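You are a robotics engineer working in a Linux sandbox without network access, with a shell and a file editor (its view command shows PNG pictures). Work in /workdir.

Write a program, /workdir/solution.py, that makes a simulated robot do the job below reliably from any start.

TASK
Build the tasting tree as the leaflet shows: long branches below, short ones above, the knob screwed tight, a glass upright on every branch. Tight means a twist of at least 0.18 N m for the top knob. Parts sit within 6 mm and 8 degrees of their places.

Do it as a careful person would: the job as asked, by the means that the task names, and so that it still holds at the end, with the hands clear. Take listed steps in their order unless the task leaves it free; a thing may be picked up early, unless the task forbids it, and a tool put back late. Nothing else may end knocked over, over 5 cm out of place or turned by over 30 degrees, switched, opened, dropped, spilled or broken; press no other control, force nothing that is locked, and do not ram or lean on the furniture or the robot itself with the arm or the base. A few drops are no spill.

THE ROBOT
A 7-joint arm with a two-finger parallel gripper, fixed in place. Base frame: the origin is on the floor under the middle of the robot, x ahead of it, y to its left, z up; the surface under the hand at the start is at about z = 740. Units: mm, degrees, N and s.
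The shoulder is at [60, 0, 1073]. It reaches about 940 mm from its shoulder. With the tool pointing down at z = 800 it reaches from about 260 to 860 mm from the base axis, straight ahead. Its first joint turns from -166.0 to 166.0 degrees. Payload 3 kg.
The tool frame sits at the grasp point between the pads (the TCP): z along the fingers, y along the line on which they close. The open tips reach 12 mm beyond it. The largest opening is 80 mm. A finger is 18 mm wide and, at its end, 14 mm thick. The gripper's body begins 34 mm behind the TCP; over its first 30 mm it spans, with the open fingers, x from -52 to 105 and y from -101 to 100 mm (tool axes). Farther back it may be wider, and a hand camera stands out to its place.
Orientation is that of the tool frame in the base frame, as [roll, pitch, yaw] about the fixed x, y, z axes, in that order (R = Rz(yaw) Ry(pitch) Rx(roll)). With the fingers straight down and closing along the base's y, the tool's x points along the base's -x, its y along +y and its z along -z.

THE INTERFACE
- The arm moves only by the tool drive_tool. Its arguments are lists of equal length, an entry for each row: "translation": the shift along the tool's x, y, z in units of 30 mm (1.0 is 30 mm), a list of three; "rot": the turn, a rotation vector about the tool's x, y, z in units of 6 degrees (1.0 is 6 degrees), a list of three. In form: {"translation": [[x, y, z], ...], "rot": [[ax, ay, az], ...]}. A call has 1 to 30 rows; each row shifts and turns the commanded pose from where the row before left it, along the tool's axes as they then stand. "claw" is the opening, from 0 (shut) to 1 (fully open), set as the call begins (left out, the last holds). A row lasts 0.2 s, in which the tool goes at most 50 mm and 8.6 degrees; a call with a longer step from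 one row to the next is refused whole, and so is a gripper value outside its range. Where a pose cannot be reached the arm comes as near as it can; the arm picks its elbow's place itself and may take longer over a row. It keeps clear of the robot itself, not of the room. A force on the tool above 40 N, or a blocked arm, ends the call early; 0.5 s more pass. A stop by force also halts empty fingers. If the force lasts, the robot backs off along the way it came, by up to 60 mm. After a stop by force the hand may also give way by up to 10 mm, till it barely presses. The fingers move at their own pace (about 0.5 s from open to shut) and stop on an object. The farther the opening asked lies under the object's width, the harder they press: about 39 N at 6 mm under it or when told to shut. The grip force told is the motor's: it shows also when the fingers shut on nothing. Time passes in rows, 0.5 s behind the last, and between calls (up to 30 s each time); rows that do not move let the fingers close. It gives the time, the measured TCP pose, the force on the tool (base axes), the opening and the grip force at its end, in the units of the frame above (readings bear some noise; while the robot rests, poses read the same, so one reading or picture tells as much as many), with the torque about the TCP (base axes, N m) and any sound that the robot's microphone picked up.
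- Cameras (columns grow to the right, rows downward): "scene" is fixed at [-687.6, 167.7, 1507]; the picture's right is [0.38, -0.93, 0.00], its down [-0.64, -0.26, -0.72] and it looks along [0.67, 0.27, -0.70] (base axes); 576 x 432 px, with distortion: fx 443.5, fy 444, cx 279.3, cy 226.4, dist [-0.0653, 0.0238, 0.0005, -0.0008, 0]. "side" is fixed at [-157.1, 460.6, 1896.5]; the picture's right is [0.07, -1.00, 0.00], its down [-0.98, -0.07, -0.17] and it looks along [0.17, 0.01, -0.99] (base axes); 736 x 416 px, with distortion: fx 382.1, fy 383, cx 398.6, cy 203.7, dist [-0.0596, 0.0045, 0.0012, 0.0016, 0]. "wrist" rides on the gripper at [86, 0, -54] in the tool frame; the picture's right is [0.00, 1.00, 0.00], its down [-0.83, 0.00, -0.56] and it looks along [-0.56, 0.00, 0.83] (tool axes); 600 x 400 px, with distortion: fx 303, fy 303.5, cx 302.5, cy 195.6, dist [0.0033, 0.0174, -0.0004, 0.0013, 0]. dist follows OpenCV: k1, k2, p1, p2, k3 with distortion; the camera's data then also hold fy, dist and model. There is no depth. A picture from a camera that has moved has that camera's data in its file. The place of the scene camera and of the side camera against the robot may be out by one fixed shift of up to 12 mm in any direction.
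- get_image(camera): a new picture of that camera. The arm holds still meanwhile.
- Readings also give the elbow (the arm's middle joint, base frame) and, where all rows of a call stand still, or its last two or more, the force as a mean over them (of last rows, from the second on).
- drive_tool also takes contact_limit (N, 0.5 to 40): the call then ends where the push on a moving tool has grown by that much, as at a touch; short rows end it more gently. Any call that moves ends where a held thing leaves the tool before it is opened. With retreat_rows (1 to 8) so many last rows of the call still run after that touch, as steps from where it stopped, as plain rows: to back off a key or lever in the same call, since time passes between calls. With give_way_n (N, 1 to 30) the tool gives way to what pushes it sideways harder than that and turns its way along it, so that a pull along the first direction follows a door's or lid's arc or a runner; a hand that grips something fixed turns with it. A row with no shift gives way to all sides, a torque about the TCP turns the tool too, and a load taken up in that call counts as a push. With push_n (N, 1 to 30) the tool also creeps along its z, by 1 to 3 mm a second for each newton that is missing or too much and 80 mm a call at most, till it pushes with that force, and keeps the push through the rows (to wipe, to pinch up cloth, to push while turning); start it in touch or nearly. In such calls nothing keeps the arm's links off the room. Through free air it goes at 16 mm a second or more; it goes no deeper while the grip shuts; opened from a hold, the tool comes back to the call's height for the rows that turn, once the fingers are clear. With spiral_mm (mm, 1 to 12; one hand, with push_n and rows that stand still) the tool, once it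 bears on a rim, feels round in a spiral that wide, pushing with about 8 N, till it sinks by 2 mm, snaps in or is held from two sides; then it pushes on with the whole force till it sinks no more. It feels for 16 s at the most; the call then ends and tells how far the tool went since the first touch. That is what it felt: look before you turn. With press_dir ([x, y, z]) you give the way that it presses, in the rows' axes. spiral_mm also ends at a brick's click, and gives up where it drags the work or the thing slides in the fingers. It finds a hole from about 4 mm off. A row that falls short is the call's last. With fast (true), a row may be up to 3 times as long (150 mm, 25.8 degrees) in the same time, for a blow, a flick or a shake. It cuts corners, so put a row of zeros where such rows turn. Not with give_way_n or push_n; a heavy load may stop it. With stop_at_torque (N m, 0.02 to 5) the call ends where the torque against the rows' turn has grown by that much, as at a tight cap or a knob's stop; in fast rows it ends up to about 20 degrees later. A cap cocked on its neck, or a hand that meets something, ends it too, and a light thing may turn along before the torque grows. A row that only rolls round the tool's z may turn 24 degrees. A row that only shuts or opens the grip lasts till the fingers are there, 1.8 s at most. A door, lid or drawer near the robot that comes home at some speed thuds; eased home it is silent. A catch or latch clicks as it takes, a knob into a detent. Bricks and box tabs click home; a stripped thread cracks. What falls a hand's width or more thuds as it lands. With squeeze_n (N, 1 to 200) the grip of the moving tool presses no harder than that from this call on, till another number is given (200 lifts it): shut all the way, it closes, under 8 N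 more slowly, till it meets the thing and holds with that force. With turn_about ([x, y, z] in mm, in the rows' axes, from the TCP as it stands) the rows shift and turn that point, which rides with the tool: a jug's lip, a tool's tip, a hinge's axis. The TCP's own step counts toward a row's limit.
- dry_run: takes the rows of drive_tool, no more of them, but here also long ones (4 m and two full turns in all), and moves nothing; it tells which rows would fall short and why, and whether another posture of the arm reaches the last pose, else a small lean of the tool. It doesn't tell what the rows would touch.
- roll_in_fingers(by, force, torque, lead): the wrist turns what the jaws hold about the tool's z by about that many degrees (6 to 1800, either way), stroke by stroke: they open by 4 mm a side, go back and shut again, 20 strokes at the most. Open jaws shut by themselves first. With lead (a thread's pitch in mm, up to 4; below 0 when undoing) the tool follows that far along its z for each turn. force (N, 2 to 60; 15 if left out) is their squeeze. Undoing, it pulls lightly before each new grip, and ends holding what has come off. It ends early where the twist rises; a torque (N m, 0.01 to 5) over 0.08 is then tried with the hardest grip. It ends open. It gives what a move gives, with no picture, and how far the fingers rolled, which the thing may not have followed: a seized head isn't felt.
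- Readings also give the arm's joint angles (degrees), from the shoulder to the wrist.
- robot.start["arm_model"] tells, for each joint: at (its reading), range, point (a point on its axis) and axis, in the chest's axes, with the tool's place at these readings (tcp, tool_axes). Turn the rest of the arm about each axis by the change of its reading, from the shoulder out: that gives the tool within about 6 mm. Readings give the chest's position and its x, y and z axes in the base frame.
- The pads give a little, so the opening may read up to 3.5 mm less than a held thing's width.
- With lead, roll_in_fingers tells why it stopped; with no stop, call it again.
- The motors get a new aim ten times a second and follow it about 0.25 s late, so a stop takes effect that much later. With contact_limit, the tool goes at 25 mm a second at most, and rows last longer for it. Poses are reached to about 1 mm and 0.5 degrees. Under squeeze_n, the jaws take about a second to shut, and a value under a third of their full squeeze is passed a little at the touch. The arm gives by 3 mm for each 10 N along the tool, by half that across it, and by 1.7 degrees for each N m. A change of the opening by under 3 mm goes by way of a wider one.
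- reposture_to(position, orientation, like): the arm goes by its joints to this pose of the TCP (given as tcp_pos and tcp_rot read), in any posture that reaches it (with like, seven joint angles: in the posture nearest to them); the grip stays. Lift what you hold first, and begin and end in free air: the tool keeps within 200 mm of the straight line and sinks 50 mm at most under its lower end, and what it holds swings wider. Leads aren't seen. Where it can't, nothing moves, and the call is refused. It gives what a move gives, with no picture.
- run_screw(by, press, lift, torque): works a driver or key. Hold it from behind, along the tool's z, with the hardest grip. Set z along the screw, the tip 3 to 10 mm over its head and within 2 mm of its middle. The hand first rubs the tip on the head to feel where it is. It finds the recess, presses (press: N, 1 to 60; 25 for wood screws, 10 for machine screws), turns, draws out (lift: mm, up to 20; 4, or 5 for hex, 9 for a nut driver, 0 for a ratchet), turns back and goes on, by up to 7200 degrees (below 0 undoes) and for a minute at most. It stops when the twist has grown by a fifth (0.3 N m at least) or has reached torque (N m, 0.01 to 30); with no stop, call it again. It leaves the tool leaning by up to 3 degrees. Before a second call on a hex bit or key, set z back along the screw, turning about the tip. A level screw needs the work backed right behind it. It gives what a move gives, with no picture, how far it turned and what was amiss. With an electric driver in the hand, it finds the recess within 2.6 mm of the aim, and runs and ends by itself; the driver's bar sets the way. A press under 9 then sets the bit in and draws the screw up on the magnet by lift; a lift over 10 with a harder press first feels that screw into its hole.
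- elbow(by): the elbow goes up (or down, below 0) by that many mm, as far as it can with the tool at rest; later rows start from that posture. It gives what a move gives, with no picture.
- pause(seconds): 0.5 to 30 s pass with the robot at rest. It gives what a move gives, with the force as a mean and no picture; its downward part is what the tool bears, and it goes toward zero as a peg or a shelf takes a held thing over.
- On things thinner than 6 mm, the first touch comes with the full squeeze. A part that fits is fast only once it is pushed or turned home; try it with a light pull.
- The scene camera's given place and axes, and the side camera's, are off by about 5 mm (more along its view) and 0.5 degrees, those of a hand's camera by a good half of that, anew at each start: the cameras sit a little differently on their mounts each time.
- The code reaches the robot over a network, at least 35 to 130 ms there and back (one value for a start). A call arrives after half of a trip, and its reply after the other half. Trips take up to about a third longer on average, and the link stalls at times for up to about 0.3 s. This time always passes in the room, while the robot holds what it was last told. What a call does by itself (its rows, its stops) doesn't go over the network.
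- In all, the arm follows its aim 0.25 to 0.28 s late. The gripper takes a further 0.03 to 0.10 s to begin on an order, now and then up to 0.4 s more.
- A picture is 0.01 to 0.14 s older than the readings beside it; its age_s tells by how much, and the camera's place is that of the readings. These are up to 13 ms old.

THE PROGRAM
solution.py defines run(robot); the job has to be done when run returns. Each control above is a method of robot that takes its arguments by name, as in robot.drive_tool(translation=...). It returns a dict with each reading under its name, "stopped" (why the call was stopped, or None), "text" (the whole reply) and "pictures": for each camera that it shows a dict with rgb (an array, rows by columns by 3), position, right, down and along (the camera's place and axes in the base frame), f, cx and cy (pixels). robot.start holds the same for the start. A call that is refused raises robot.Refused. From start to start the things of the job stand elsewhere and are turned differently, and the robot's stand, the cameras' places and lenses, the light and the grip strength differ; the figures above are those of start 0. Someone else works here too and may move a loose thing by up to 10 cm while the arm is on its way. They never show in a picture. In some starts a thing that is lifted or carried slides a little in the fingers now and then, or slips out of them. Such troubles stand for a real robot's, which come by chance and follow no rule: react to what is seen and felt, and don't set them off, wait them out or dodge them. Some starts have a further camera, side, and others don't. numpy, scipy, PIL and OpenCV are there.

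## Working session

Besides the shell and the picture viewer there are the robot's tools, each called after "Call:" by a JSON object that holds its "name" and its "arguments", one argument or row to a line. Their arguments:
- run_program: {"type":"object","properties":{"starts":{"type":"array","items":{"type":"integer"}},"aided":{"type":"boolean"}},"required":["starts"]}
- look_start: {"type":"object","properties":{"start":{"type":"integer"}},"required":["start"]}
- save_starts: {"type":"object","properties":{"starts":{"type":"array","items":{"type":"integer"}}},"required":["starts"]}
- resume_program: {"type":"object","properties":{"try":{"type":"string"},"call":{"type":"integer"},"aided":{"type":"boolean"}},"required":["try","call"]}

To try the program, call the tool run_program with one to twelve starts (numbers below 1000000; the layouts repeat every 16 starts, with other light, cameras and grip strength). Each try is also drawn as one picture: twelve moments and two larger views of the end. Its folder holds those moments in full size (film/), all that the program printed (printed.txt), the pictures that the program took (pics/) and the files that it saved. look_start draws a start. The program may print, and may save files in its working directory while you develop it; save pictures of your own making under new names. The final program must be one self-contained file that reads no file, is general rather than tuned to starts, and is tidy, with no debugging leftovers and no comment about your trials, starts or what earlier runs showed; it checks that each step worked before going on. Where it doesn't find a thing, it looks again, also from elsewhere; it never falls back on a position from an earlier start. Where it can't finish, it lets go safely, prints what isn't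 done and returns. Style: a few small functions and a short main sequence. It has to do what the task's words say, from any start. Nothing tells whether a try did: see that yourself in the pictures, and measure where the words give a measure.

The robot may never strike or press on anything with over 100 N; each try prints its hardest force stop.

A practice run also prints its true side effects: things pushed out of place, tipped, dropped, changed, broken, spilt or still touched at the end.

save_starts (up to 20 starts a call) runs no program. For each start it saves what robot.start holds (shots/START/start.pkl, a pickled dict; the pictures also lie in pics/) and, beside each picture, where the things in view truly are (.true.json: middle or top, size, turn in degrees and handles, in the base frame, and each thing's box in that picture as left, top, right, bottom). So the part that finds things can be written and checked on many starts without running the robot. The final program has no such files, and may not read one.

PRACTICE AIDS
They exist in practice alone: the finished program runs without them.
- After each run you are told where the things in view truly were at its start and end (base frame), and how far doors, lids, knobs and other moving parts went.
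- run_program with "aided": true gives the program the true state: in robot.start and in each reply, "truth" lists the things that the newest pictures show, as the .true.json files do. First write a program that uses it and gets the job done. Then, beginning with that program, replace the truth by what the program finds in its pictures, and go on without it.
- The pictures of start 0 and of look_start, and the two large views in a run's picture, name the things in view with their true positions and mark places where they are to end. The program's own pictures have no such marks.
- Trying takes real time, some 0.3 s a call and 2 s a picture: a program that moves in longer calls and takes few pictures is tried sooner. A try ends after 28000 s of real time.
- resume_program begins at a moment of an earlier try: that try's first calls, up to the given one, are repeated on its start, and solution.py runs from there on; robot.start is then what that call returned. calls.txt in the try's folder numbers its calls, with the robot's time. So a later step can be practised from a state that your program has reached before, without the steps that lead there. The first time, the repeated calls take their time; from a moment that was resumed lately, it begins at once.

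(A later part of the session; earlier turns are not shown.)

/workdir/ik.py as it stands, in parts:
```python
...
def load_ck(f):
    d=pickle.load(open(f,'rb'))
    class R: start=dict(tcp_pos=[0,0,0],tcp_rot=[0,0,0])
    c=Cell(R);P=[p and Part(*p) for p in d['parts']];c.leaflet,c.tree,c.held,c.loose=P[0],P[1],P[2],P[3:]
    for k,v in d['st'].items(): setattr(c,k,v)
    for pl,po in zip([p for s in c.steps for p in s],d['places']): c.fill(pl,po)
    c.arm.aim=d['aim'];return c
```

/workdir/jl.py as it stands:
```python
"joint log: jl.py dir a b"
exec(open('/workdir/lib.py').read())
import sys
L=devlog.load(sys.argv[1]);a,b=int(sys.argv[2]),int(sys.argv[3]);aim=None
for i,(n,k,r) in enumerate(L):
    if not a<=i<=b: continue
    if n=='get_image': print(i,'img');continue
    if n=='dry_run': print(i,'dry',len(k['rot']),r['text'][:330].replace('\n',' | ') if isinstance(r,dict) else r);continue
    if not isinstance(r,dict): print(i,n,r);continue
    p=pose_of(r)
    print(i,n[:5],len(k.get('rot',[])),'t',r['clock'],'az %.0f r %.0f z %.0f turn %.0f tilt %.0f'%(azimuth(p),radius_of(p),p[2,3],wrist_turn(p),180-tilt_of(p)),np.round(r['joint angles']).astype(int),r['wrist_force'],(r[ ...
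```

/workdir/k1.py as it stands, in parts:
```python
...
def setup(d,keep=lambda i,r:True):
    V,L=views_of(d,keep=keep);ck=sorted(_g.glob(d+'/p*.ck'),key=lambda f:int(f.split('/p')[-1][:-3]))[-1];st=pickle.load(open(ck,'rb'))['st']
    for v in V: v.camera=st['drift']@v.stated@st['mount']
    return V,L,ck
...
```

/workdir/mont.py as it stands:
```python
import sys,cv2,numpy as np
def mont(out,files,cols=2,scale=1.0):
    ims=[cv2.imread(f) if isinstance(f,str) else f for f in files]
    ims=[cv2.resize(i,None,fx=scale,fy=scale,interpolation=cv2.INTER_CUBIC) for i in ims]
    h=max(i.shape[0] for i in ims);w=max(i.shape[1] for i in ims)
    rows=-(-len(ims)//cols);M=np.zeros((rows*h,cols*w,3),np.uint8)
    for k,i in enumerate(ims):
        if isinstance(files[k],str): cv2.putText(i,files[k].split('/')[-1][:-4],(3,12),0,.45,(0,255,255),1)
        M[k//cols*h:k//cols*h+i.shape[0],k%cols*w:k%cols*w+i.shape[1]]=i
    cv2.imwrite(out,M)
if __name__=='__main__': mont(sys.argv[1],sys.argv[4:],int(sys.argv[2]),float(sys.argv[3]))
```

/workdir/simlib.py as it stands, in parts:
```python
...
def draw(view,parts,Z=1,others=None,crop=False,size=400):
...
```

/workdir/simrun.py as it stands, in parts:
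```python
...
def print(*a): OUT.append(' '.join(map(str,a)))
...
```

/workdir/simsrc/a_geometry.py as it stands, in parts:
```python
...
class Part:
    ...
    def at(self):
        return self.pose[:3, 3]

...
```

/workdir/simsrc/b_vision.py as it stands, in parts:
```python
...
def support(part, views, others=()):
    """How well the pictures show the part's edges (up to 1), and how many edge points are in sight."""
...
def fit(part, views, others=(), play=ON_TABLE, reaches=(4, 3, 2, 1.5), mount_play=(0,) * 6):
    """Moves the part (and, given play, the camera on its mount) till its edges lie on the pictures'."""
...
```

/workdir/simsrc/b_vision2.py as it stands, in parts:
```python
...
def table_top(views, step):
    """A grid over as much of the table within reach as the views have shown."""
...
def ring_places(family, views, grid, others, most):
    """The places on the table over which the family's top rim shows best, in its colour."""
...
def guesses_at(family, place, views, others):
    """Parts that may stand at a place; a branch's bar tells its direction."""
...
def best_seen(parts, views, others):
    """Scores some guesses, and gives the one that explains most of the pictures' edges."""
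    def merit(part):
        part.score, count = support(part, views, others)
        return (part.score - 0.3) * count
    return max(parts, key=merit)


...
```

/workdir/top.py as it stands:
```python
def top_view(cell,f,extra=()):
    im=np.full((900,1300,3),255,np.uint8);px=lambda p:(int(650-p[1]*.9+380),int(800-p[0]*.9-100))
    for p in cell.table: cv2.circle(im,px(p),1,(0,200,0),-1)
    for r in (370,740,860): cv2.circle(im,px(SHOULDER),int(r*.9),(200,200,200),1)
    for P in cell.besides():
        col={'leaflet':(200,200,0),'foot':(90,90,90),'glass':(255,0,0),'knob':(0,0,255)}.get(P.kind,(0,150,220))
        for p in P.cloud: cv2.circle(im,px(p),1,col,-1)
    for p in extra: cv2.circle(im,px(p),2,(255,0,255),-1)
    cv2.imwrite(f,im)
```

```bash
cd /workdir; for s in 35 101 230; do echo == $s; grep -v -E "^  unwind" runs/031_start$s/printed.txt | cut -c1-130 | head -62; done; grep -E "Setback|short |fell" runs/031_start17/printed.txt | grep -v -E "refit|inhand"; cut -c1-250 v/sim4.txt
```

```text
== 35
  calibrate foot #0 [ 1.84 -0.98  0.34  0.    0.   -0.88] 0.70/1579
  refit long branch #1 [ 0.2  -0.13 -0.35 -0.    0.06  4.23] -0.00/873
  refit long branch #2 [ 2.78  4.49  0.84 -0.01 -1.33  3.36] 0.00/811
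  refit long branch #3 [-0.21 -0.33  0.12 -0.05  0.11 -4.4 ] -0.02/865
  refit long branch #4 [ 3.3   2.22  0.18  0.06  0.59 -3.6 ] -0.01/794
SCENARIO 35
Moving a knob to a free spot.
  refit knob #5 [ 0.67 -0.3   0.    0.    0.    0.  ] 0.70/82
shut t 55.9 F [-0.16  0.04  0.09] w 26.9 [ 0.16 -0.05  0.76 -0.17 -0.1   0.09]  
set down t 71.8 F [ 0.3 -0.6  1. ] w 26.9 [ 0.2  -0.75 -0.4  -0.07 -0.3   0.09] row 9: the force on the tool changed by 
  refit knob #6 [-0.23  0.39  0.    0.    0.    0.  ] 0.70/82
  refit knob #7 [ 1.01 -0.08  0.    0.    0.    0.  ] 0.66/84
shut t 87.9 F [ 0.   -0.18  0.04] w 26.8 [ 0.2   0.52 -0.04 -0.2  -0.2  -0.17]  
set down t 105.4 F [ 0.   0.1 -0.2] w 26.8 [ 0.45 -0.5  -2.68  0.03 -0.2   0.24] row 10: the force on the tool changed b 
  refit foot #8 [-0.89 -0.03  0.    0.    0.   -2.1 ] 0.70/1586
  refit long branch #9 [ 0.03  0.07 -0.04 -0.02  0.15  3.87] -0.00/874
  refit long branch #10 [ 4.11  1.06  0.82  0.01 -1.29  3.05] 0.00/829
  refit long branch #11 [-0.35  0.06 -0.13 -0.    0.59 -4.87] -0.02/869
  refit long branch #12 [ 3.73  1.46 -0.06 -0.05  0.26 -4.93] -0.01/786
  fallen knob #13 [-20.67 -31.42   3.82 -69.52 108.47  36.51] 0.06/278
  fallen knob #14 [ -7.57 -15.93 -34.12 -11.8    0.24 177.29] 0.08/233
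  fallen knob #15 [ 15.73  37.69  12.03  63.48  63.03 -73.28] 0.09/344
  fallen knob #16 [-10.49  18.91  -1.33  46.36  78.29 -48.47] 0.48/324
KNOB 87.44605638103562
  refit knob #17 [-0.04  0.48  0.88  0.    0.   -0.  ] 0.54/69
shut t 359.4 F [-0.16  0.09 -0.03] w 26.8 [ 0.25 -1.02 -0.41 -0.02 -0.05  0.03]  
set down t 373.7 F [-0.3 -0.1  0.1] w 26.7 [ 0.3  -0.6  -3.11  0.15  0.05  0.24] row 9: the force on the tool changed by 
  refit foot #18 [-0.8   0.3   0.    0.    0.   -0.89] 0.70/1588
  refit long branch #19 [-0.29 -0.26 -0.2   0.02 -0.06  4.11] -0.00/874
  refit long branch #20 [ 2.82  3.82  0.7   0.03 -1.23  0.82] 0.01/829
  refit long branch #21 [-0.44 -0.13 -0.08 -0.03 -0.13 -4.64] -0.01/863
  refit long branch #22 [ 3.97  1.7  -0.31  0.01  0.7  -3.99] -0.01/792
  fallen long branch #23 [ 52.13 -56.71 -14.49   0.11  -0.56 133.36] 0.56/1005
  fallen knob #24 [ -3.21  12.26  21.34 101.91 114.97 -29.01] 0.64/402
['s', 's', 's', 'l', 'h', 'l', 'g', 'g', 'g', 's', 's', 'g', 'g', 'g', 'g', 'g', 'l', 'l', 'k']
Moving a short branch to a free spot.
  refit short branch #25 [-0.08  0.36  0.    0.    0.    0.15] 0.80/225
shut t 550.7 F [0.01 0.1  0.01] w 7.4 [ 0.02 -0.37 -0.24 -0.1   0.   -0.09]  
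set down t 564.4 F [ 0.2 -0.2  0.8] w 7.4 [-0.29 -0.16 -0.3   0.2   0.   -0.01] row 8: the force on the tool changed by 
  refit short branch #26 [-0.28 -0.08  0.    0.    0.   -0.24] 0.81/231
Moving a glass to a free spot.
  refit glass #27 [0.56 0.89 0.   0.   0.   0.  ] 0.77/128
shut t 587.0 F [-0.1   0.24 -0.05] w 49.0 [-0.25 -0.41 -0.34  0.    0.   -0.1 ]  
set down t 599.9 F [0.3 0.1 0.3] w 49.0 [ 0.1  -0.37  0.1  -0.    0.2   0.4 ] row 8: the force on the tool changed by 
  refit glass #28 [-0.56 -0.14  0.    0.    0.    0.  ] 0.79/128
Moving a glass to a free spot.
  refit glass #29 [0.84 0.44 0.   0.   0.   0.  ] 0.74/128
shut t 620.4 F [ 0.14 -0.05  0.14] w 50.5 [-0.34 -0.11 -1.24  0.1  -0.1  -0.2 ]  
set down t 632.6 F [-0.1  0.2 -0.4] w 50.5 [0.09 0.62 0.1  0.   0.   0.  ] row 8: the force on the tool changed by 
  refit glass #30 [0.38 0.18 0.   0.   0.   0.  ] 0.74/128
Moving a long branch to a free spot.
  refit long branch #31 [ 0.  0.  0. -0.  0.  0.] 0.56/266
shut t 651.3 F [-0.06  0.21  1.06] w 7.5 [-0.55  0.21  0.31 -0.07 -0.24  0.06]  
  inhand long branch #32 [ 7.44  0.7   3.98  0.08  7.44 -0.59] 0.41/73
set down t 671.5 F [-0.2  0.   1.9] w 7.5 [ 0.22  0.11  1.97  0.05  0.28 -0.1 ] row 7: the force on the tool changed by 
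  refit long branch #33 [-8.89 -0.34  0.    0.    0.    0.1 ] 0.57/269
Moving a knob to a free spot.
  refit knob #34 [-0.84 -0.12 -0.52 -0.   -0.    0.  ] 0.54/70
shut t 692.7 F [0.01 0.12 2.13] w 26.6 [ 0.64 -0.66  0.49  0.16  0.02 -0.1 ]  
  inhand knob #35 [ 0.44  0.34  1.32 -0.05  3.74 -0.07] 0.47/56
set down t 710.7 F [-0.5  0.7  0.2] w 26.6 [ 0.36  0.86  1.25  0.31  0.03 -0.16] row 8: the force on the tool changed by 
  refit knob #36 [ 0.   -0.87 -0.5   0.   -0.   -0.  ] 0.46/83
== 101
  calibrate foot #0 [-7.63 -1.42  0.22  0.    0.    3.32] 0.03/1571
Setback: the foot did not stay in its place.
  calibrate foot #1 [0.17 5.19 0.02 0.   0.   0.33] 0.69/1546
  refit long branch #2 [-0.97 -1.27 -0.8  -0.01  0.94 -4.62] -0.02/873
  refit long branch #3 [ 3.33 -1.64 -0.15 -0.02  0.7   3.74] -0.01/767
  refit long branch #4 [-3.06  2.62  0.55 -0.01  1.4   5.14] 0.01/862
  refit long branch #5 [-0.4  -3.04 -0.04  0.01  0.12 -3.82] -0.01/808
SCENARIO 101
  refit knob #6 [ 1.36 -1.3   0.    0.    0.    0.  ] 0.68/84
shut t 80.5 F [ 0.   -0.1   0.08] w 26.8 [-0.22  0.07  0.28 -0.15  0.2  -0.09]  
set down t 99.4 F [0.3 0.1 1.2] w 26.8 [-0.48  0.51 -2.7   0.25  0.    0.09] row 10: the force on the tool changed b 
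  refit glass #7 [ 1.58 -0.85  0.    0.    0.    0.  ] 0.60/129
shut t 124.2 F [ 0.11 -0.11  0.16] w 49.8 [-0.84  0.35 -0.12 -0.17 -0.1   0.15]  
set down t 143.8 F [ 0.2 -1.   0.1] w 49.8 [ 0.04  0.36  0.79 -0.01 -0.06 -0.04] row 7: the force on the tool changed by 
  refit foot #8 [ 0.69 -0.29  0.    0.    0.    0.25] 0.70/1535
  refit long branch #9 [0.08 0.83 0.68 0.02 0.03 4.1 ] -0.02/869
  refit long branch #10 [ 3.23 -1.91 -0.53  0.01  0.37  4.2 ] 0.01/785
  refit long branch #11 [-2.2   2.76 -0.48  0.01  1.73  4.77] 0.02/865
  refit long branch #12 [-0.55 -3.61 -0.06  0.02  0.16 -4.57] 0.00/805
  fallen glass #13 [ -2.1   39.54   3.75  65.11  65.67 -71.28] 0.68/463
  fallen knob #14 [  17.97   10.33   -0.84  109.93   29.56 -110.68] 0.56/344
['s', 's', 'l', 's', 's', 'l', 'l', 'l', 'g', 'h', 'g', 'g', 'g', 'g', 'g', 'g', 's', 'g', 'k']
Moving a short branch to a free spot.
  refit short branch #15 [-0.49  0.49  0.    0.    0.    0.49] 0.69/168
shut t 322.8 F [ 0.25 -0.11  0.06] w 7.7 [-0.1   0.83 -0.32 -0.01 -0.    0.05]  
set down t 336.8 F [ 0.2  0.6 -0.1] w 7.7 [ 0.07 -0.15 -0.4  -0.01  0.2   0.05] row 8: the force on the tool changed by 
  refit short branch #16 [ 0.58 -0.31  0.    0.    0.    0.41] 0.75/167
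Moving a short branch to a free spot.
  refit short branch #17 [-0.53 -0.89  0.    0.    0.    1.13] 0.79/211
shut t 359.3 F [-0.03  0.11  0.1 ] w 7.7 [-0.39 -0.35  1.08 -0.01 -0.1  -0.04]  
set down t 373.9 F [-0.8 -0.1  0.5] w 7.6 [ 0.98 -0.53 -0.3  -0.15 -0.1   0.27] row 8: the force on the tool changed by 
  refit short branch #18 [ 0.96  0.32  0.    0.    0.   -0.66] 0.76/211
Moving a glass to a free spot.
  refit glass #19 [-0.52 -0.62  0.    0.    0.    0.  ] 0.77/128
shut t 394.1 F [-0.05 -0.01  0.17] w 51.0 [ 0.24 -0.44  0.68  0.1  -0.1  -0.1 ]  
set down t 406.3 F [-0.4  0.5  1.4] w 51.0 [ 0.65  0.33  0.1   0.    0.   -0.  ] row 8: the force on the tool changed by 
  refit glass #20 [-0.53 -0.81  0.    0.    0.    0.  ] 0.76/129
Moving a glass to a free spot.
  refit glass #21 [ 0.14 -0.63  0.    0.    0.    0.  ] 0.77/129
shut t 424.6 F [-0.09 -0.2   0.11] w 48.8 [-0.04  0.26  0.28  0.1   0.2  -0.1 ]  
set down t 436.8 F [ 0.9  0.2 -0.7] w 48.8 [ 0.13 -0.13  0.   -0.   -0.1   0.2 ] row 8: the force on the tool changed by 
  refit glass #22 [-0.38 -0.2   0.    0.    0.    0.  ] 0.76/128
Moving a short branch to a free spot.
  refit short branch #23 [1.77 0.2  0.   0.   0.   1.74] 0.59/206
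Setback: the hand met something on its way to the short branch.
  refit foot #24 [ 0.64 -0.35  0.    0.    0.    0.27] 0.69/1529
  refit long branch #25 [-0.47 -0.16  0.3   0.02  0.25  0.13] -0.02/885
  refit long branch #26 [ 3.18 -3.32 -0.33  0.03  0.5   4.14] 0.00/786
  refit long branch #27 [ 0.71  0.53 -0.08  0.03 -0.17  0.08] -0.01/869
  refit long branch #28 [-0.65 -3.19 -0.19  0.01 -0.11 -3.62] -0.01/810
  fallen short branch #29 [-49.08  -1.3  -23.98  -0.61  -0.04   9.06] 0.73/871
  fallen glass #30 [ -2.91  38.86   3.26  64.3   65.16 -71.44] 0.67/463
  fallen knob #31 [  17.87   10.52   -1.13  109.61   29.87 -110.5 ] 0.56/345
['s', 'l', 's', 's', 'l', 'l', 'l', 'g', 'g', 'h', 'g', 'g', 'g', 'g', 'g', 's', 's', 'g', 'k']
Moving a short branch to a free spot.
  refit short branch #32 [ 0.  0.  0. -0. -0.  0.] 0.77/210
shut t 675.1 F [-0.1  -0.06 -0.01] w 7.6 [ 0.16 -0.3  -1.09  0.26  0.01  0.23]  
  inhand short branch #33 [ 0.36  0.37 -3.03  0.16 -1.81  0.24] 0.87/135
set down t 692.7 F [-0.9  0.5  0.1] w 7.6 [ 0.02  1.02 -0.01  0.26  0.1  -0.11] row 8: the force on the tool changed by 
  refit short branch #34 [-0.43  1.22  0.    0.    0.   -0.33] 0.81/197
Moving a glass to a free spot.
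  refit glass #35 [-0.1  -0.71  0.    0.    0.    0.  ] 0.78/129
== 230
  calibrate foot #0 [-4.31  1.1   0.2   0.    0.    3.93] 0.71/1545
  refit long branch #1 [-1.08  0.83 -0.51 -0.01  0.41  0.1 ] -0.01/866
  refit long branch #2 [ 4.51 -2.27  0.78  0.03 -0.11 -0.51] 0.00/798
  refit long branch #3 [-2.54  0.52  0.58 -0.01 -0.57 -4.24] -0.02/872
  refit long branch #4 [-0.9  -1.45  0.15 -0.02  0.24  3.24] 0.02/882
SCENARIO 230
  refit sleeve #5 [ 0.93 -0.15  0.    0.    0.    0.  ] 0.70/105
shut t 58.4 F [-0.07  0.16  0.25] w 22.6 [-0.93 -0.91  0.5  -0.06 -0.1  -0.08]  
set down t 76.6 F [0.8 0.4 0.2] w 21.9 [-1.31  1.25 -0.61  0.03  0.01  0.08] row 8: the force on the tool changed by 
no scenario plan
  refit short branch #6 [-1.06 -0.89  0.    0.    0.    0.58] 0.77/233
shut t 115.2 F [ 0.27 -0.2   0.33] w 7.5 [-1.14  0.04 -1.4  -0.    0.    0.24]  
  refit hub #7 [ 0.01  0.12  0.    0.    0.   -0.06] 0.81/198
shut t 138.9 F [ 0.1  -0.05  0.26] w 58.6 [-0.27 -0.31  0.8  -0.1  -0.    0.08]  
  refit foot #8 [1.62 0.48 0.   0.   0.   0.8 ] 0.70/1544
  refit long branch #9 [-0.69 -0.29  0.21  0.    0.37 -0.  ] -0.01/869
  refit long branch #10 [ 3.94 -2.15  0.52 -0.04 -0.25 -1.46] 0.01/803
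  refit long branch #11 [-0.63  0.48  0.05  0.01 -0.1  -4.31] -0.02/883
  refit long branch #12 [ 1.66 -3.01  0.   -0.01  0.24  3.44] -0.02/846
  fallen sleeve #13 [-17.14 -28.56  -3.43 -44.27  82.    44.18] 0.68/339
['k', 'l', 'l', 'l', 'l', 's', 'h', 'g', 'g', 'g', 'g', 'g', 'g', 'g', 's', 'g', 's', 's', 's']
Moving a glass to a free spot.
  refit glass #14 [-0.69 -1.61  0.    0.    0.    0.  ] 0.78/128
shut t 262.1 F [-0.09 -0.07  0.  ] w 51.5 [ 0.96 -0.59  1.2   0.2  -0.   -0.1 ]  
set down t 277.3 F [-0.6 -0.8 -0.4] w 51.5 [-0.6   0.09  0.2   0.1   0.    0.  ] row 8: the force on the tool changed by 
  refit glass #15 [-0.06  0.81  0.    0.    0.    0.  ] 0.79/128
Moving a glass to a free spot.
  refit glass #16 [-1.01 -1.54  0.    0.    0.    0.  ] 0.78/128
shut t 295.8 F [ 0.11 -0.05 -0.1 ] w 50.8 [ 0.03 -1.54 -0.4  -0.3   0.1  -0.1 ]  
set down t 307.2 F [ 0.  -0.2  0.9] w 50.7 [ 0.31 -0.46 -0.1  -0.   -0.1  -0.  ] row 8: the force on the tool changed by 
  refit glass #17 [-0.53 -0.79  0.    0.    0.    0.  ] 0.78/128
Moving a glass to a free spot.
  refit glass #18 [-0.55 -1.11  0.    0.    0.    0.  ] 0.78/128
shut t 325.9 F [ 0.05  0.04 -0.1 ] w 49.1 [-2.   -0.07  1.    0.1  -0.1  -0.1 ]  
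set down t 337.2 F [-1.2 -0.4  0.7] w 49.1 [ 0.7  -0.54 -0.1  -0.1  -0.   -0.  ] row 7: the force on the tool changed by 
  refit glass #19 [-0.34 -1.3   0.    0.    0.    0.  ] 0.78/128
Moving a glass to a free spot.
  refit glass #20 [-0.52 -2.04  0.    0.    0.    0.  ] 0.80/128
shut t 356.2 F [-0.01  0.03  0.12] w 49.2 [ 0.69 -0.12  0.    0.1  -0.   -0.2 ]  
set down t 367.4 F [0.2 0.1 1.1] w 49.2 [ 0.92  1.19  0.2   0.   -0.   -0.  ] row 7: the force on the tool changed by 
  refit glass #21 [ 0.31 -0.69  0.    0.    0.    0.  ] 0.81/128
Moving a glass to a free spot.
  refit glass #22 [-0.49 -0.78  0.    0.    0.    0.  ] 0.77/128
shut t 385.6 F [ 0.09 -0.13  0.05] w 51.1 [ 0.79 -1.45 -0.3   0.1  -0.   -0.1 ]  
set down t 397.1 F [-0.1 -0.7  0.7] w 51.1 [ 0.78 -0.65 -0.1   0.   -0.   -0.  ] row 8: the force on the tool changed by 
  refit glass #23 [-0.96 -0.57  0.    0.    0.    0.  ] 0.78/128
Moving a glass to a free spot.
  refit glass #24 [-0.02  0.14  0.    0.    0.    0.  ] 0.78/128
shut t 415.7 F [0.27 0.1  0.  ] w 51.0 [-0.87  0.17  0.3   0.1  -0.   -0.1 ]  
set down t 428.2 F [0.3 0.6 0.3] w 51.0 [ 0.5   1.02 -0.1   0.   -0.   -0.  ] row 9: the force on the tool changed by 
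  refit glass #25 [ 0.87 -1.08  0.    0.    0.    0.  ] 0.78/128
Moving a glass to a free spot.
  refit glass #26 [-0.16 -0.12  0.    0.    0.    0.  ] 0.81/128
shut t 446.8 F [ 0.19 -0.04  0.19] w 49.6 [-0.15 -0.66 -0.2   0.1   0.    0.3 ]  
set down t 458.1 F [-0.2 -0.4  0. ] w 49.3 [-1.85  0.48 -0.    0.1   0.    0.  ] row 7: the force on the tool changed by 
  refit glass #27 [0.48 1.43 0.   0.   0.   0.  ] 0.81/128
CK p0 call 216 t 462.4 real 606
[('knob', False, 0), ('long branch', False, 0), ('long branch', False, 0), ('long branch', False, 0), ('long branch', False, 0), (
Setback: the tree did not stay in its place.
Moving a short branch to a free spot.
Moving a short branch to a free spot.
[('knob', False, 0), ('sleeve', False, 0), ('hub', False, 0), ('short branch', False, 0), ('glass', False, 0), ('glass', False, 0), ('glass', False, 0), ('glass', False, 0), ('glass', False, 0), ('glass', False, 0), ('glass', False, 0), ('glass', False, 0), ('short branch', False, 0), ('short branch', np.False_, 0), ('short branch', np.False_, 0)] Counter()
0 0  ok 19 foot r 573 parks 1 [] t 685 cpu 65 {'hand': (5.7, 7, ['lower']), 'crook': (1.5, 14, ['release']), 'spare': (22.1, 14, ['pick']), 'wrist': (19.3, 1, ['look_at_tree']), 'held': (17.1, 8, ['look_at_tree'])} k12 l10 l10 l10 l10 s h k s10 s s s
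1 0  ok 19 foot r 548 parks 1 [] t 695 cpu 75 {'hand': (5.1, 7, ['lower']), 'crook': (2.9, 5, ['pick']), 'spare': (25.4, 14, ['pick']), 'wrist': (3.6, 0, ['look_at_tree']), 'held': (7.2, 6, ['look_at_tree'])} s l10 l l10 l10 s h k24 s30 s s10 s g20 g
2 0  ok 19 foot r 592 parks 3 [] t 757 cpu 65 {'hand': (6.0, 7, ['lower']), 'crook': (1.5, 13, ['release']), 'spare': (8.8, 3, ['pick']), 'wrist': (2.0, 8, ['pick']), 'held': (15.2, 10, ['set_down'])} h l10 l10 l10 l30 l10 s h k12 s s s s48 s g20 g24
3 0  ok 19 foot r 619 parks 3 [] t 752 cpu 65 {'hand': (6.0, 10, ['release']), 'crook': (2.0, 13, ['lower']), 'spare': (0.3, 14, ['look_at_tree']), 'wrist': (-0.6, 2, ['look_at_tree']), 'held': (19.6, 6, ['look_at_tree'])} s g l10 l10 l l10 s10 h k20
4 0  ok 19 foot r 528 parks 0 [] t 649 cpu 69 {'hand': (6.0, 10, ['release']), 'crook': (1.8, 18, ['look_at_tree']), 'spare': (6.7, 18, ['pick']), 'wrist': (5.4, 0, ['look_at_tree']), 'held': (25.0, 5, ['lower'])} l10 l10 l10 l s h k s s s s g24 g20 
5 0  FAIL found no long branch that can be brought to the tree 3 foot r 643 parks 4 [] t 239 cpu 37 {'hand': (14.9, 2, ['lower']), 'crook': (4.6, 0, ['lower']), 'spare': (32.1, 2, ['pick']), 'wrist': (21.9, 1, ['pick']), 'held': (12.0, 0, ['release']
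6 0  ok 19 foot r 504 parks 2 [] t 718 cpu 75 {'hand': (6.0, 10, ['release']), 'crook': (1.8, 6, ['pick']), 'spare': (18.4, 15, ['look_at_tree']), 'wrist': (3.3, 0, ['look_at_tree']), 'held': (9.5, 6, ['look_at_tree'])} s g l10 l l10 l10 s h k24 s s 
7 0  ok 19 foot r 647 parks 1 [] t 675 cpu 62 {'hand': (2.6, 14, ['release']), 'crook': (-0.0, 7, ['pick']), 'spare': (8.0, 15, ['pick']), 'wrist': (1.6, 10, ['release']), 'held': (21.7, 7, ['pick'])} g l10 l l10 l s h k s30 s20 s s10 g20 g24 g20 g g
8 0  ok 19 foot r 560 parks 5 [] t 808 cpu 71 {'hand': (6.0, 9, ['release']), 'crook': (3.1, 2, ['pick']), 'spare': (9.0, 1, ['look_at_tree']), 'wrist': (5.2, 10, ['lower']), 'held': (12.1, 11, ['look_at_tree'])} g s12 h s12 l10 l l10 l10 s h k s s s
9 0  ok 19 foot r 595 parks 1 [] t 675 cpu 59 {'hand': (4.5, 14, ['release']), 'crook': (1.5, 13, ['lower']), 'spare': (31.8, 18, ['look_at_tree']), 'wrist': (10.1, 8, ['pick']), 'held': (24.0, 14, ['look_at_tree'])} l10 l10 l10 l10 s h12 k12 s s s10
10 0  ok 19 foot r 631 parks 3 [] t 748 cpu 55 {'hand': (6.0, 10, ['release']), 'crook': (2.3, 1, ['look_at_tree']), 'spare': (4.0, 13, ['pick']), 'wrist': (6.3, 10, ['lower']), 'held': (5.2, 0, ['set_down'])} k h s l l30 l l10 s h k s s s s g20 g24 
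11 0  ok 19 foot r 529 parks 0 [] t 661 cpu 58 {'hand': (4.7, 10, ['pick']), 'crook': (1.9, 11, ['pick']), 'spare': (1.7, 10, ['look_at_tree']), 'wrist': (2.9, 11, ['pick']), 'held': (6.3, 5, ['look_at_tree'])} l10 l10 l10 l10 s h24 k s30 s s10 s10 g
12 0  ok 19 foot r 553 parks 2 [] t 717 cpu 60 {'hand': (5.7, 10, ['lower']), 'crook': (2.9, 13, ['pick']), 'spare': (7.5, 2, ['look_at_tree']), 'wrist': (14.4, 10, ['release']), 'held': (25.0, 17, ['lower'])} h12 s12 l10 l10 l l10 s20 h k s s s s10 
13 0  ok 19 foot r 625 parks 1 [] t 694 cpu 55 {'hand': (5.1, 5, ['look_at_tree']), 'crook': (-0.5, 6, ['pick']), 'spare': (7.4, 18, ['pick']), 'wrist': (9.9, 11, ['pick']), 'held': (8.0, 5, ['look_at_tree'])} s l10 l10 l10 l10 s h24 k24 s10 s10 s s 
14 0  ok 19 foot r 533 parks 1 [] t 689 cpu 52 {'hand': (5.0, 8, ['lower']), 'crook': (2.5, 5, ['pick']), 'spare': (22.1, 12, ['pick']), 'wrist': (2.3, 1, ['look_at_tree']), 'held': (16.1, 5, ['look_at_tree'])} k l10 l10 l10 l10 s h12 k s30 s30 s10 s
15 0  ok 19 foot r 642 parks 3 [] t 736 cpu 49 {'hand': (2.6, 14, ['release']), 'crook': (4.4, 7, ['pick']), 'spare': (3.1, 0, ['pick']), 'wrist': (12.8, 10, ['release']), 'held': (12.6, 11, ['look_at_tree'])} h g20 l10 l10 l10 l10 s h k s s s g s10 
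```

```bash
cd /workdir; cat shots.sh; D=runs/031_start35 ./shots.sh 23 31 32 33 24 35; cp v/a.png v/b.png; D=runs/031_start101 ./shots.sh 23 29 32 13 14 44; cat t1.py t2.py
```

```text
#!/bin/bash
d=${D:-$(ls -d /workdir/runs/* | tail -1)}; cd /workdir; rm -f v/a.png; python mont.py v/a.png ${C:-3} ${S:-0.75} $(for n in "$@"; do printf "$d/shot%03d.jpg " $n; done)
import sys;a=sys.argv[1:];sys.argv=['x'];__name__='x'
exec(open('/workdir/sim.py').read());exec(open('/workdir/top.py').read())
for x in a:
    s,seed=map(int,x.split('/'));c=simulate(s,seed);top_view(c,f'v/top{s}_{seed}.png')
    pickle.dump(dict(st={k:getattr(c,k) for k in('drift','mount','table','grip','origin')},parts=[p and (p.kind,p.pose) for p in [c.leaflet,c.tree,c.held]+c.loose],places=[p.pose for s_ in c.steps for p in s_],aim=c.arm.aim),open(f'v/end{s}_{seed}.ck','wb'))
import sys;a=sys.argv[1:];sys.argv=['x'];__name__='x'
exec(open('/workdir/sim.py').read());exec(open('/workdir/top.py').read())
P_=builtins.print
def build(cell):
    top_view(cell,f'v/top{s}_{seed}.png')
    for part in cell.loose:
        if crowded_out(cell,part):
            seats=free_seats(cell,part);others=[p for p in cell.loose if p is not part]
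            p1=make_plan(cell,part,seats,grips_for(part),others);p2=make_plan(cell,part,seats,grips_for(part),[])
            P_(part.kind,round(np.linalg.norm((part.at-cell.tree.at)[:2])),p1 is not None,p2 is not None,p2 and [b.kind for b in blockers(part,p2,seats[p2.index],others)],'picks',sum(len(ranked(Room([cell.leaflet,cell.tree]+others,part.kind),part.kind,[part.pose],g)) for g in grips_for(part)),'room',Room(cell.besides(part)).gap_round(part.kind,seats[0]),seats[0][:2,3])
for x in a:
    s,seed=map(int,x.split('/'));c=simulate(s,seed)
```

View /workdir/v/b.png

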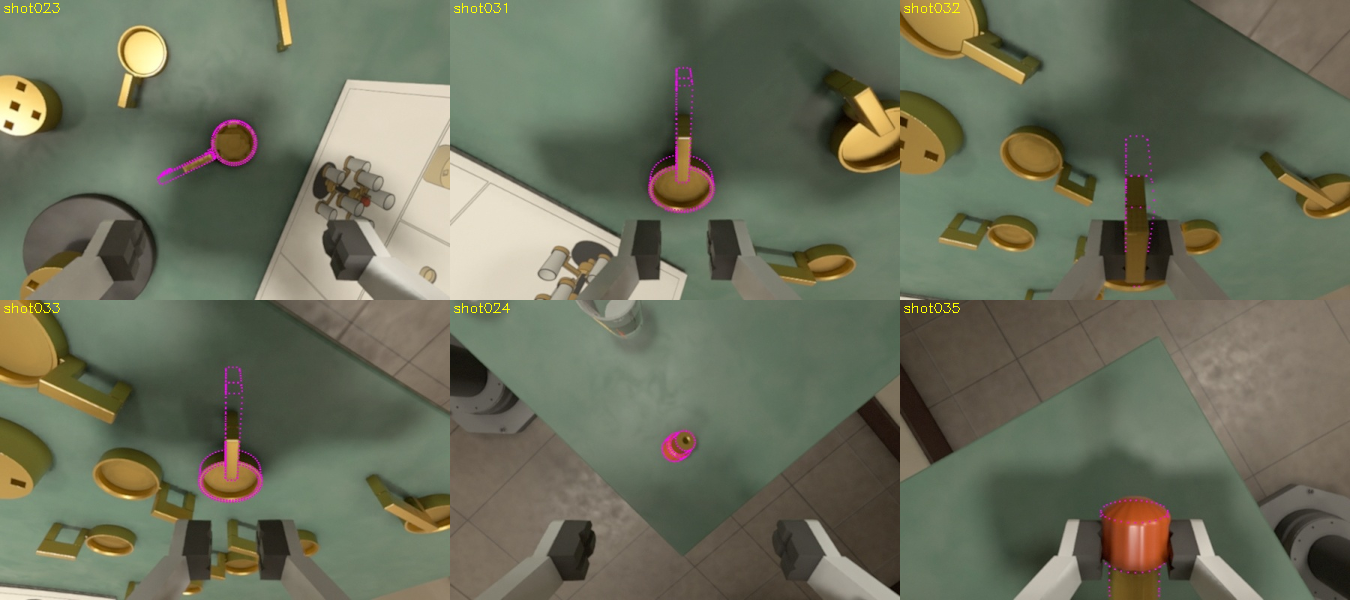

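View /workdir/v/a.png

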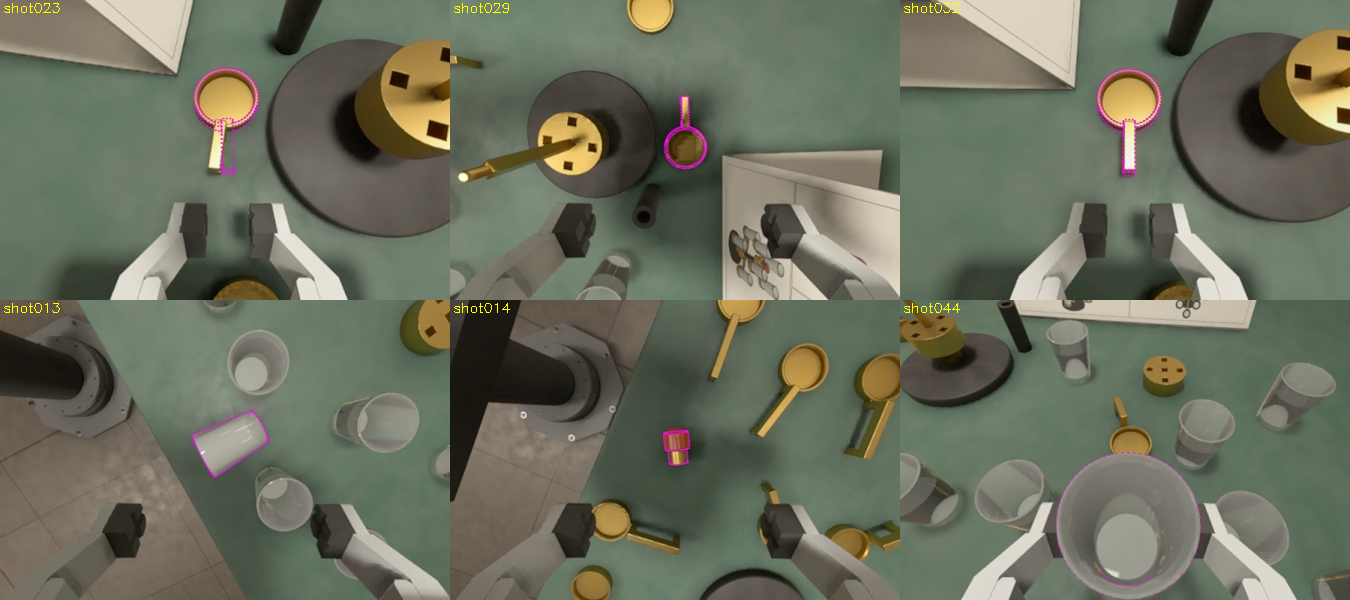

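```bash
cd /workdir; python jl.py runs/031_start35 100 175 | grep -v dry | cut -c1-90 | paste - - | head -50; cat > s1.py <<'E'
exec(open('/workdir/k1.py').read().split("if __name__")[0])
import sys
d=sys.argv[1];a,b=int(sys.argv[2]),int(sys.argv[3])
V,L,ck=setup(d,lambda i,r:a<=i<=b and r['tcp_pos'][2]>1150);print([v.call for v in V])
exec(open('ik.py').read());c=load_ck(ck)
grid=table_top(V,3.);grid[:,2]=c.tree.at[2];others=[c.leaflet,c.tree];P=[]
for place in ring_places('branch',V,grid,others,14):
    G=guesses_at('branch',place,V,others)
    for g in G: fit(g,V,others)
    p=best_seen(G,V,others);print(place[:2],[(g.kind[:2],*np.round(support(g,V,others),2)) for g in G],p.kind);P.append(p)
cv2.imwrite('v/a.png',np.vstack([np.hstack([draw(v,[p for p in P if p.score>.3],others=others) for v in V[i:i+2]]) for i in (0,2)]))
E
```

```text
100 drive 25 t 320.0 az 38 r 736 z 917 turn 89 tilt 25 [ 70  52 -39  75   6  63 -87] [-0.5	101 img
102 drive 26 t 326.0 az 37 r 681 z 909 turn -0 tilt 0 [ 74  44 -46  94  36  58 -20] [-0.6,	103 img
104 drive 25 t 331.8 az 36 r 737 z 918 turn -78 tilt 25 [ 54  57 -42  65  58  85  52] [0.3	105 img
106 drive 25 t 347.1 az 36 r 519 z 1090 turn 45 tilt 0 [ 93 -10 -55 122  -9  64 -38] [0.5,	107 repos 0 t 349.5 az 36 r 520 z 1090 turn 45 tilt 0 [ 36  -6   0 122   0  63 -45] [-0.4,
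110 drive 19 t 354.0 az 40 r 739 z 806 turn 79 tilt 38 [ 48  65  -1  56 -35  76 -57] [-0.1	111 img
112 drive 14 t 357.7 az 37 r 734 z 759 turn 82 tilt 37 [ 46  68  -2  59 -36  70 -56] [0.5,	113 drive 5 t 359.4 az 37 r 734 z 760 turn 82 tilt 37 [ 46  68  -2  59 -36  70 -56] [0.0, 
114 drive 4 t 360.8 az 37 r 734 z 779 turn 82 tilt 38 [ 46  65  -2  61 -36  71 -56] [0.4, 	115 drive 30 t 367.5 az 37 r 726 z 850 turn 53 tilt 25 [ 16  44  21  96  14  30 -72] [1.0,
116 drive 16 t 371.3 az 37 r 725 z 772 turn 53 tilt 25 [ 17  53  21  92  13  24 -73] [0.5,	117 drive 11 t 373.7 az 37 r 725 z 761 turn 53 tilt 25 [ 17  55  20  92  13  24 -74] [-0.3
118 drive 4 t 375.2 az 37 r 725 z 761 turn 53 tilt 25 [ 17  55  20  92  13  24 -74] [0.1, 	119 drive 11 t 378.0 az 35 r 710 z 816 turn 55 tilt 25 [ 13  46  22  98  14  26 -74] [0.3,
120 drive 5 t 379.6 az 35 r 710 z 816 turn 55 tilt 25 [ 13  46  22  98  14  26 -74] [0.5, 	121 drive 3 t 381.0 az 35 r 710 z 816 turn 55 tilt 25 [ 13  46  22  98  14  26 -74] [-1.0,
122 drive 8 t 383.2 az 35 r 711 z 954 turn 54 tilt 25 [ 11  32  24  99  14  39 -69] [0.1, 	123 drive 13 t 386.6 az 60 r 494 z 1186 turn 1 tilt 17 [ 34  -1  26 100   0  97  -1] [-0.1
124 img	125 drive 8 t 389.0 az 85 r 495 z 1185 turn -0 tilt 17 [ 46  -1  39 100   0  98   0] [0.2,
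126 img	127 drive 8 t 391.4 az 110 r 495 z 1186 turn -0 tilt 17 [ 58  -1  51 100   1  97  -1] [-1.
128 img	129 drive 18 t 395.9 az 35 r 495 z 1185 turn -0 tilt 17 [ 20   0  15 100   0  98   0] [-0.
130 img	131 drive 17 t 403.6 az 59 r 585 z 1071 turn 89 tilt 8 [ 33   8  30 110 -14  65 -79] [0.7,
132 drive 16 t 407.4 az 82 r 672 z 963 turn 171 tilt 0 [  46   35   43   96  -27   60 -155	133 img
134 drive 15 t 411.1 az 84 r 619 z 971 turn 89 tilt 25 [ 66  23  27 106 -39  64 -60] [-0.1	135 img
136 drive 16 t 415.1 az 83 r 564 z 963 turn -0 tilt 0 [ 60  11  23 122  -6  48   5] [0.2, 	137 img
138 drive 15 t 418.8 az 81 r 621 z 971 turn -79 tilt 25 [ 62  24  15 103  20  64  63] [-0.	139 img
140 drive 19 t 433.8 az 60 r 600 z 1185 turn 60 tilt 25 [ 50  19  22  78 -26 102 -50] [1.2	141 img
142 drive 9 t 436.4 az 85 r 600 z 1184 turn 60 tilt 25 [ 66  20  33  78 -29 102 -48] [0.4,	143 img
144 drive 9 t 439.1 az 110 r 600 z 1185 turn 60 tilt 25 [ 84  22  44  77 -33 104 -46] [0.2	145 img
146 drive 22 t 450.2 az 97 r 790 z 908 turn 171 tilt 0 [  77   66   44   49  -41   76 -158	147 img
148 drive 25 t 456.0 az 99 r 737 z 917 turn 89 tilt 25 [ 87  49  26  72 -47  73 -63] [0.3,	149 img
150 drive 26 t 462.0 az 98 r 682 z 908 turn -0 tilt 0 [ 76  36  26  95 -19  53  11] [-0.1,	151 img
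152 drive 25 t 467.8 az 96 r 739 z 918 turn -79 tilt 25 [78 51 20 67  8 71 71] [-0.5, -0.6	153 img
154 drive 20 t 502.4 az 65 r 762 z 952 turn 51 tilt 12 [ 60  59  18  44 -23  88 -43] [0.5,	155 drive 19 t 506.8 az 37 r 783 z 909 turn 171 tilt 0 [  21   60   30   55  -27   71 -161
156 img	157 drive 25 t 512.6 az 38 r 731 z 917 turn 89 tilt 25 [ 37  45  10  76 -35  68 -67] [0.2,
158 img	159 drive 26 t 518.6 az 37 r 676 z 910 turn 0 tilt 0 [32 32  6 97 -4 51  3] [-0.1, -0.3, -
160 img	161 drive 25 t 524.4 az 36 r 733 z 918 turn -79 tilt 25 [29 48  2 70 23 72 64] [0.6, 0.3, 
162 img	165 drive 25 t 539.8 az 60 r 565 z 954 turn 30 tilt 11 [ 41  17  22 114 -13  61 -20] [0.4,
166 drive 24 t 545.2 az 79 r 433 z 826 turn 116 tilt 0 [  48   12   28  150  -17   20 -104	167 img
168 drive 14 t 549.0 az 80 r 432 z 766 turn 116 tilt 0 [ 58  23  16 146 -29  13 -95] [-0.1	169 drive 5 t 550.7 az 80 r 432 z 766 turn 117 tilt 0 [ 58  23  16 146 -29  13 -95] [-0.5,
170 drive 4 t 552.1 az 80 r 433 z 786 turn 117 tilt 0 [ 55  20  20 148 -26  15 -98] [-0.3,	171 drive 28 t 558.3 az 111 r 536 z 852 turn 59 tilt 0 [ 69  25  40 129 -28  35 -40] [0.0,
172 drive 16 t 562.1 az 111 r 538 z 774 turn 59 tilt 0 [ 77  35  30 126 -38  28 -33] [0.4,	173 drive 11 t 564.4 az 111 r 537 z 766 turn 59 tilt 0 [ 78  36  29 126 -39  27 -32] [0.2,
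174 drive 4 t 565.9 az 111 r 537 z 766 turn 59 tilt 0 [ 78  36  29 126 -39  27 -32] [0.3, 	175 drive 11 t 568.7 az 111 r 537 z 826 turn 59 tilt 0 [ 72  28  36 128 -32  32 -37] [0.2,
```

```bash
cd /workdir; python s1.py runs/031_start35 123 131
```

```text
[124, 126, 128, 130]
[170. 434.] [('lo', np.float64(0.66), np.float64(899.0)), ('sh', np.float64(0.75), np.float64(842.0))] short branch
[-22. 419.] [('lo', np.float64(0.64), np.float64(658.0)), ('sh', np.float64(0.72), np.float64(612.0))] short branch
[-226.  707.] [('lo', np.float64(0.57), np.float64(548.0)), ('sh', np.float64(0.51), np.float64(496.0))] long branch
[-103.  614.] [('lo', np.float64(0.55), np.float64(700.0)), ('sh', np.float64(0.67), np.float64(627.0))] short branch
[-43. 734.] [('lo', np.float64(0.5), np.float64(790.0)), ('sh', np.float64(0.61), np.float64(718.0))] short branch
[-292.  530.] [('lo', np.float64(0.7), np.float64(484.0)), ('sh', np.float64(0.67), np.float64(429.0))] long branch
[-262.  602.] [('lo', np.float64(0.71), np.float64(487.0)), ('sh', np.float64(0.64), np.float64(433.0))] long branch
[-364.  422.] [('lo', np.float64(0.56), np.float64(447.0)), ('sh', np.float64(0.66), np.float64(409.0))] short branch
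[644. 446.] [('lo', np.float64(0.2), np.float64(573.0)), ('sh', np.float64(0.22), np.float64(495.0))] short branch
[ -7. 506.] [('lo', np.float64(0.2), np.float64(752.0)), ('sh', np.float64(0.24), np.float64(643.0))] short branch
[-22. 524.] [('lo', np.float64(0.15), np.float64(704.0)), ('sh', np.float64(0.17), np.float64(627.0))] short branch
```

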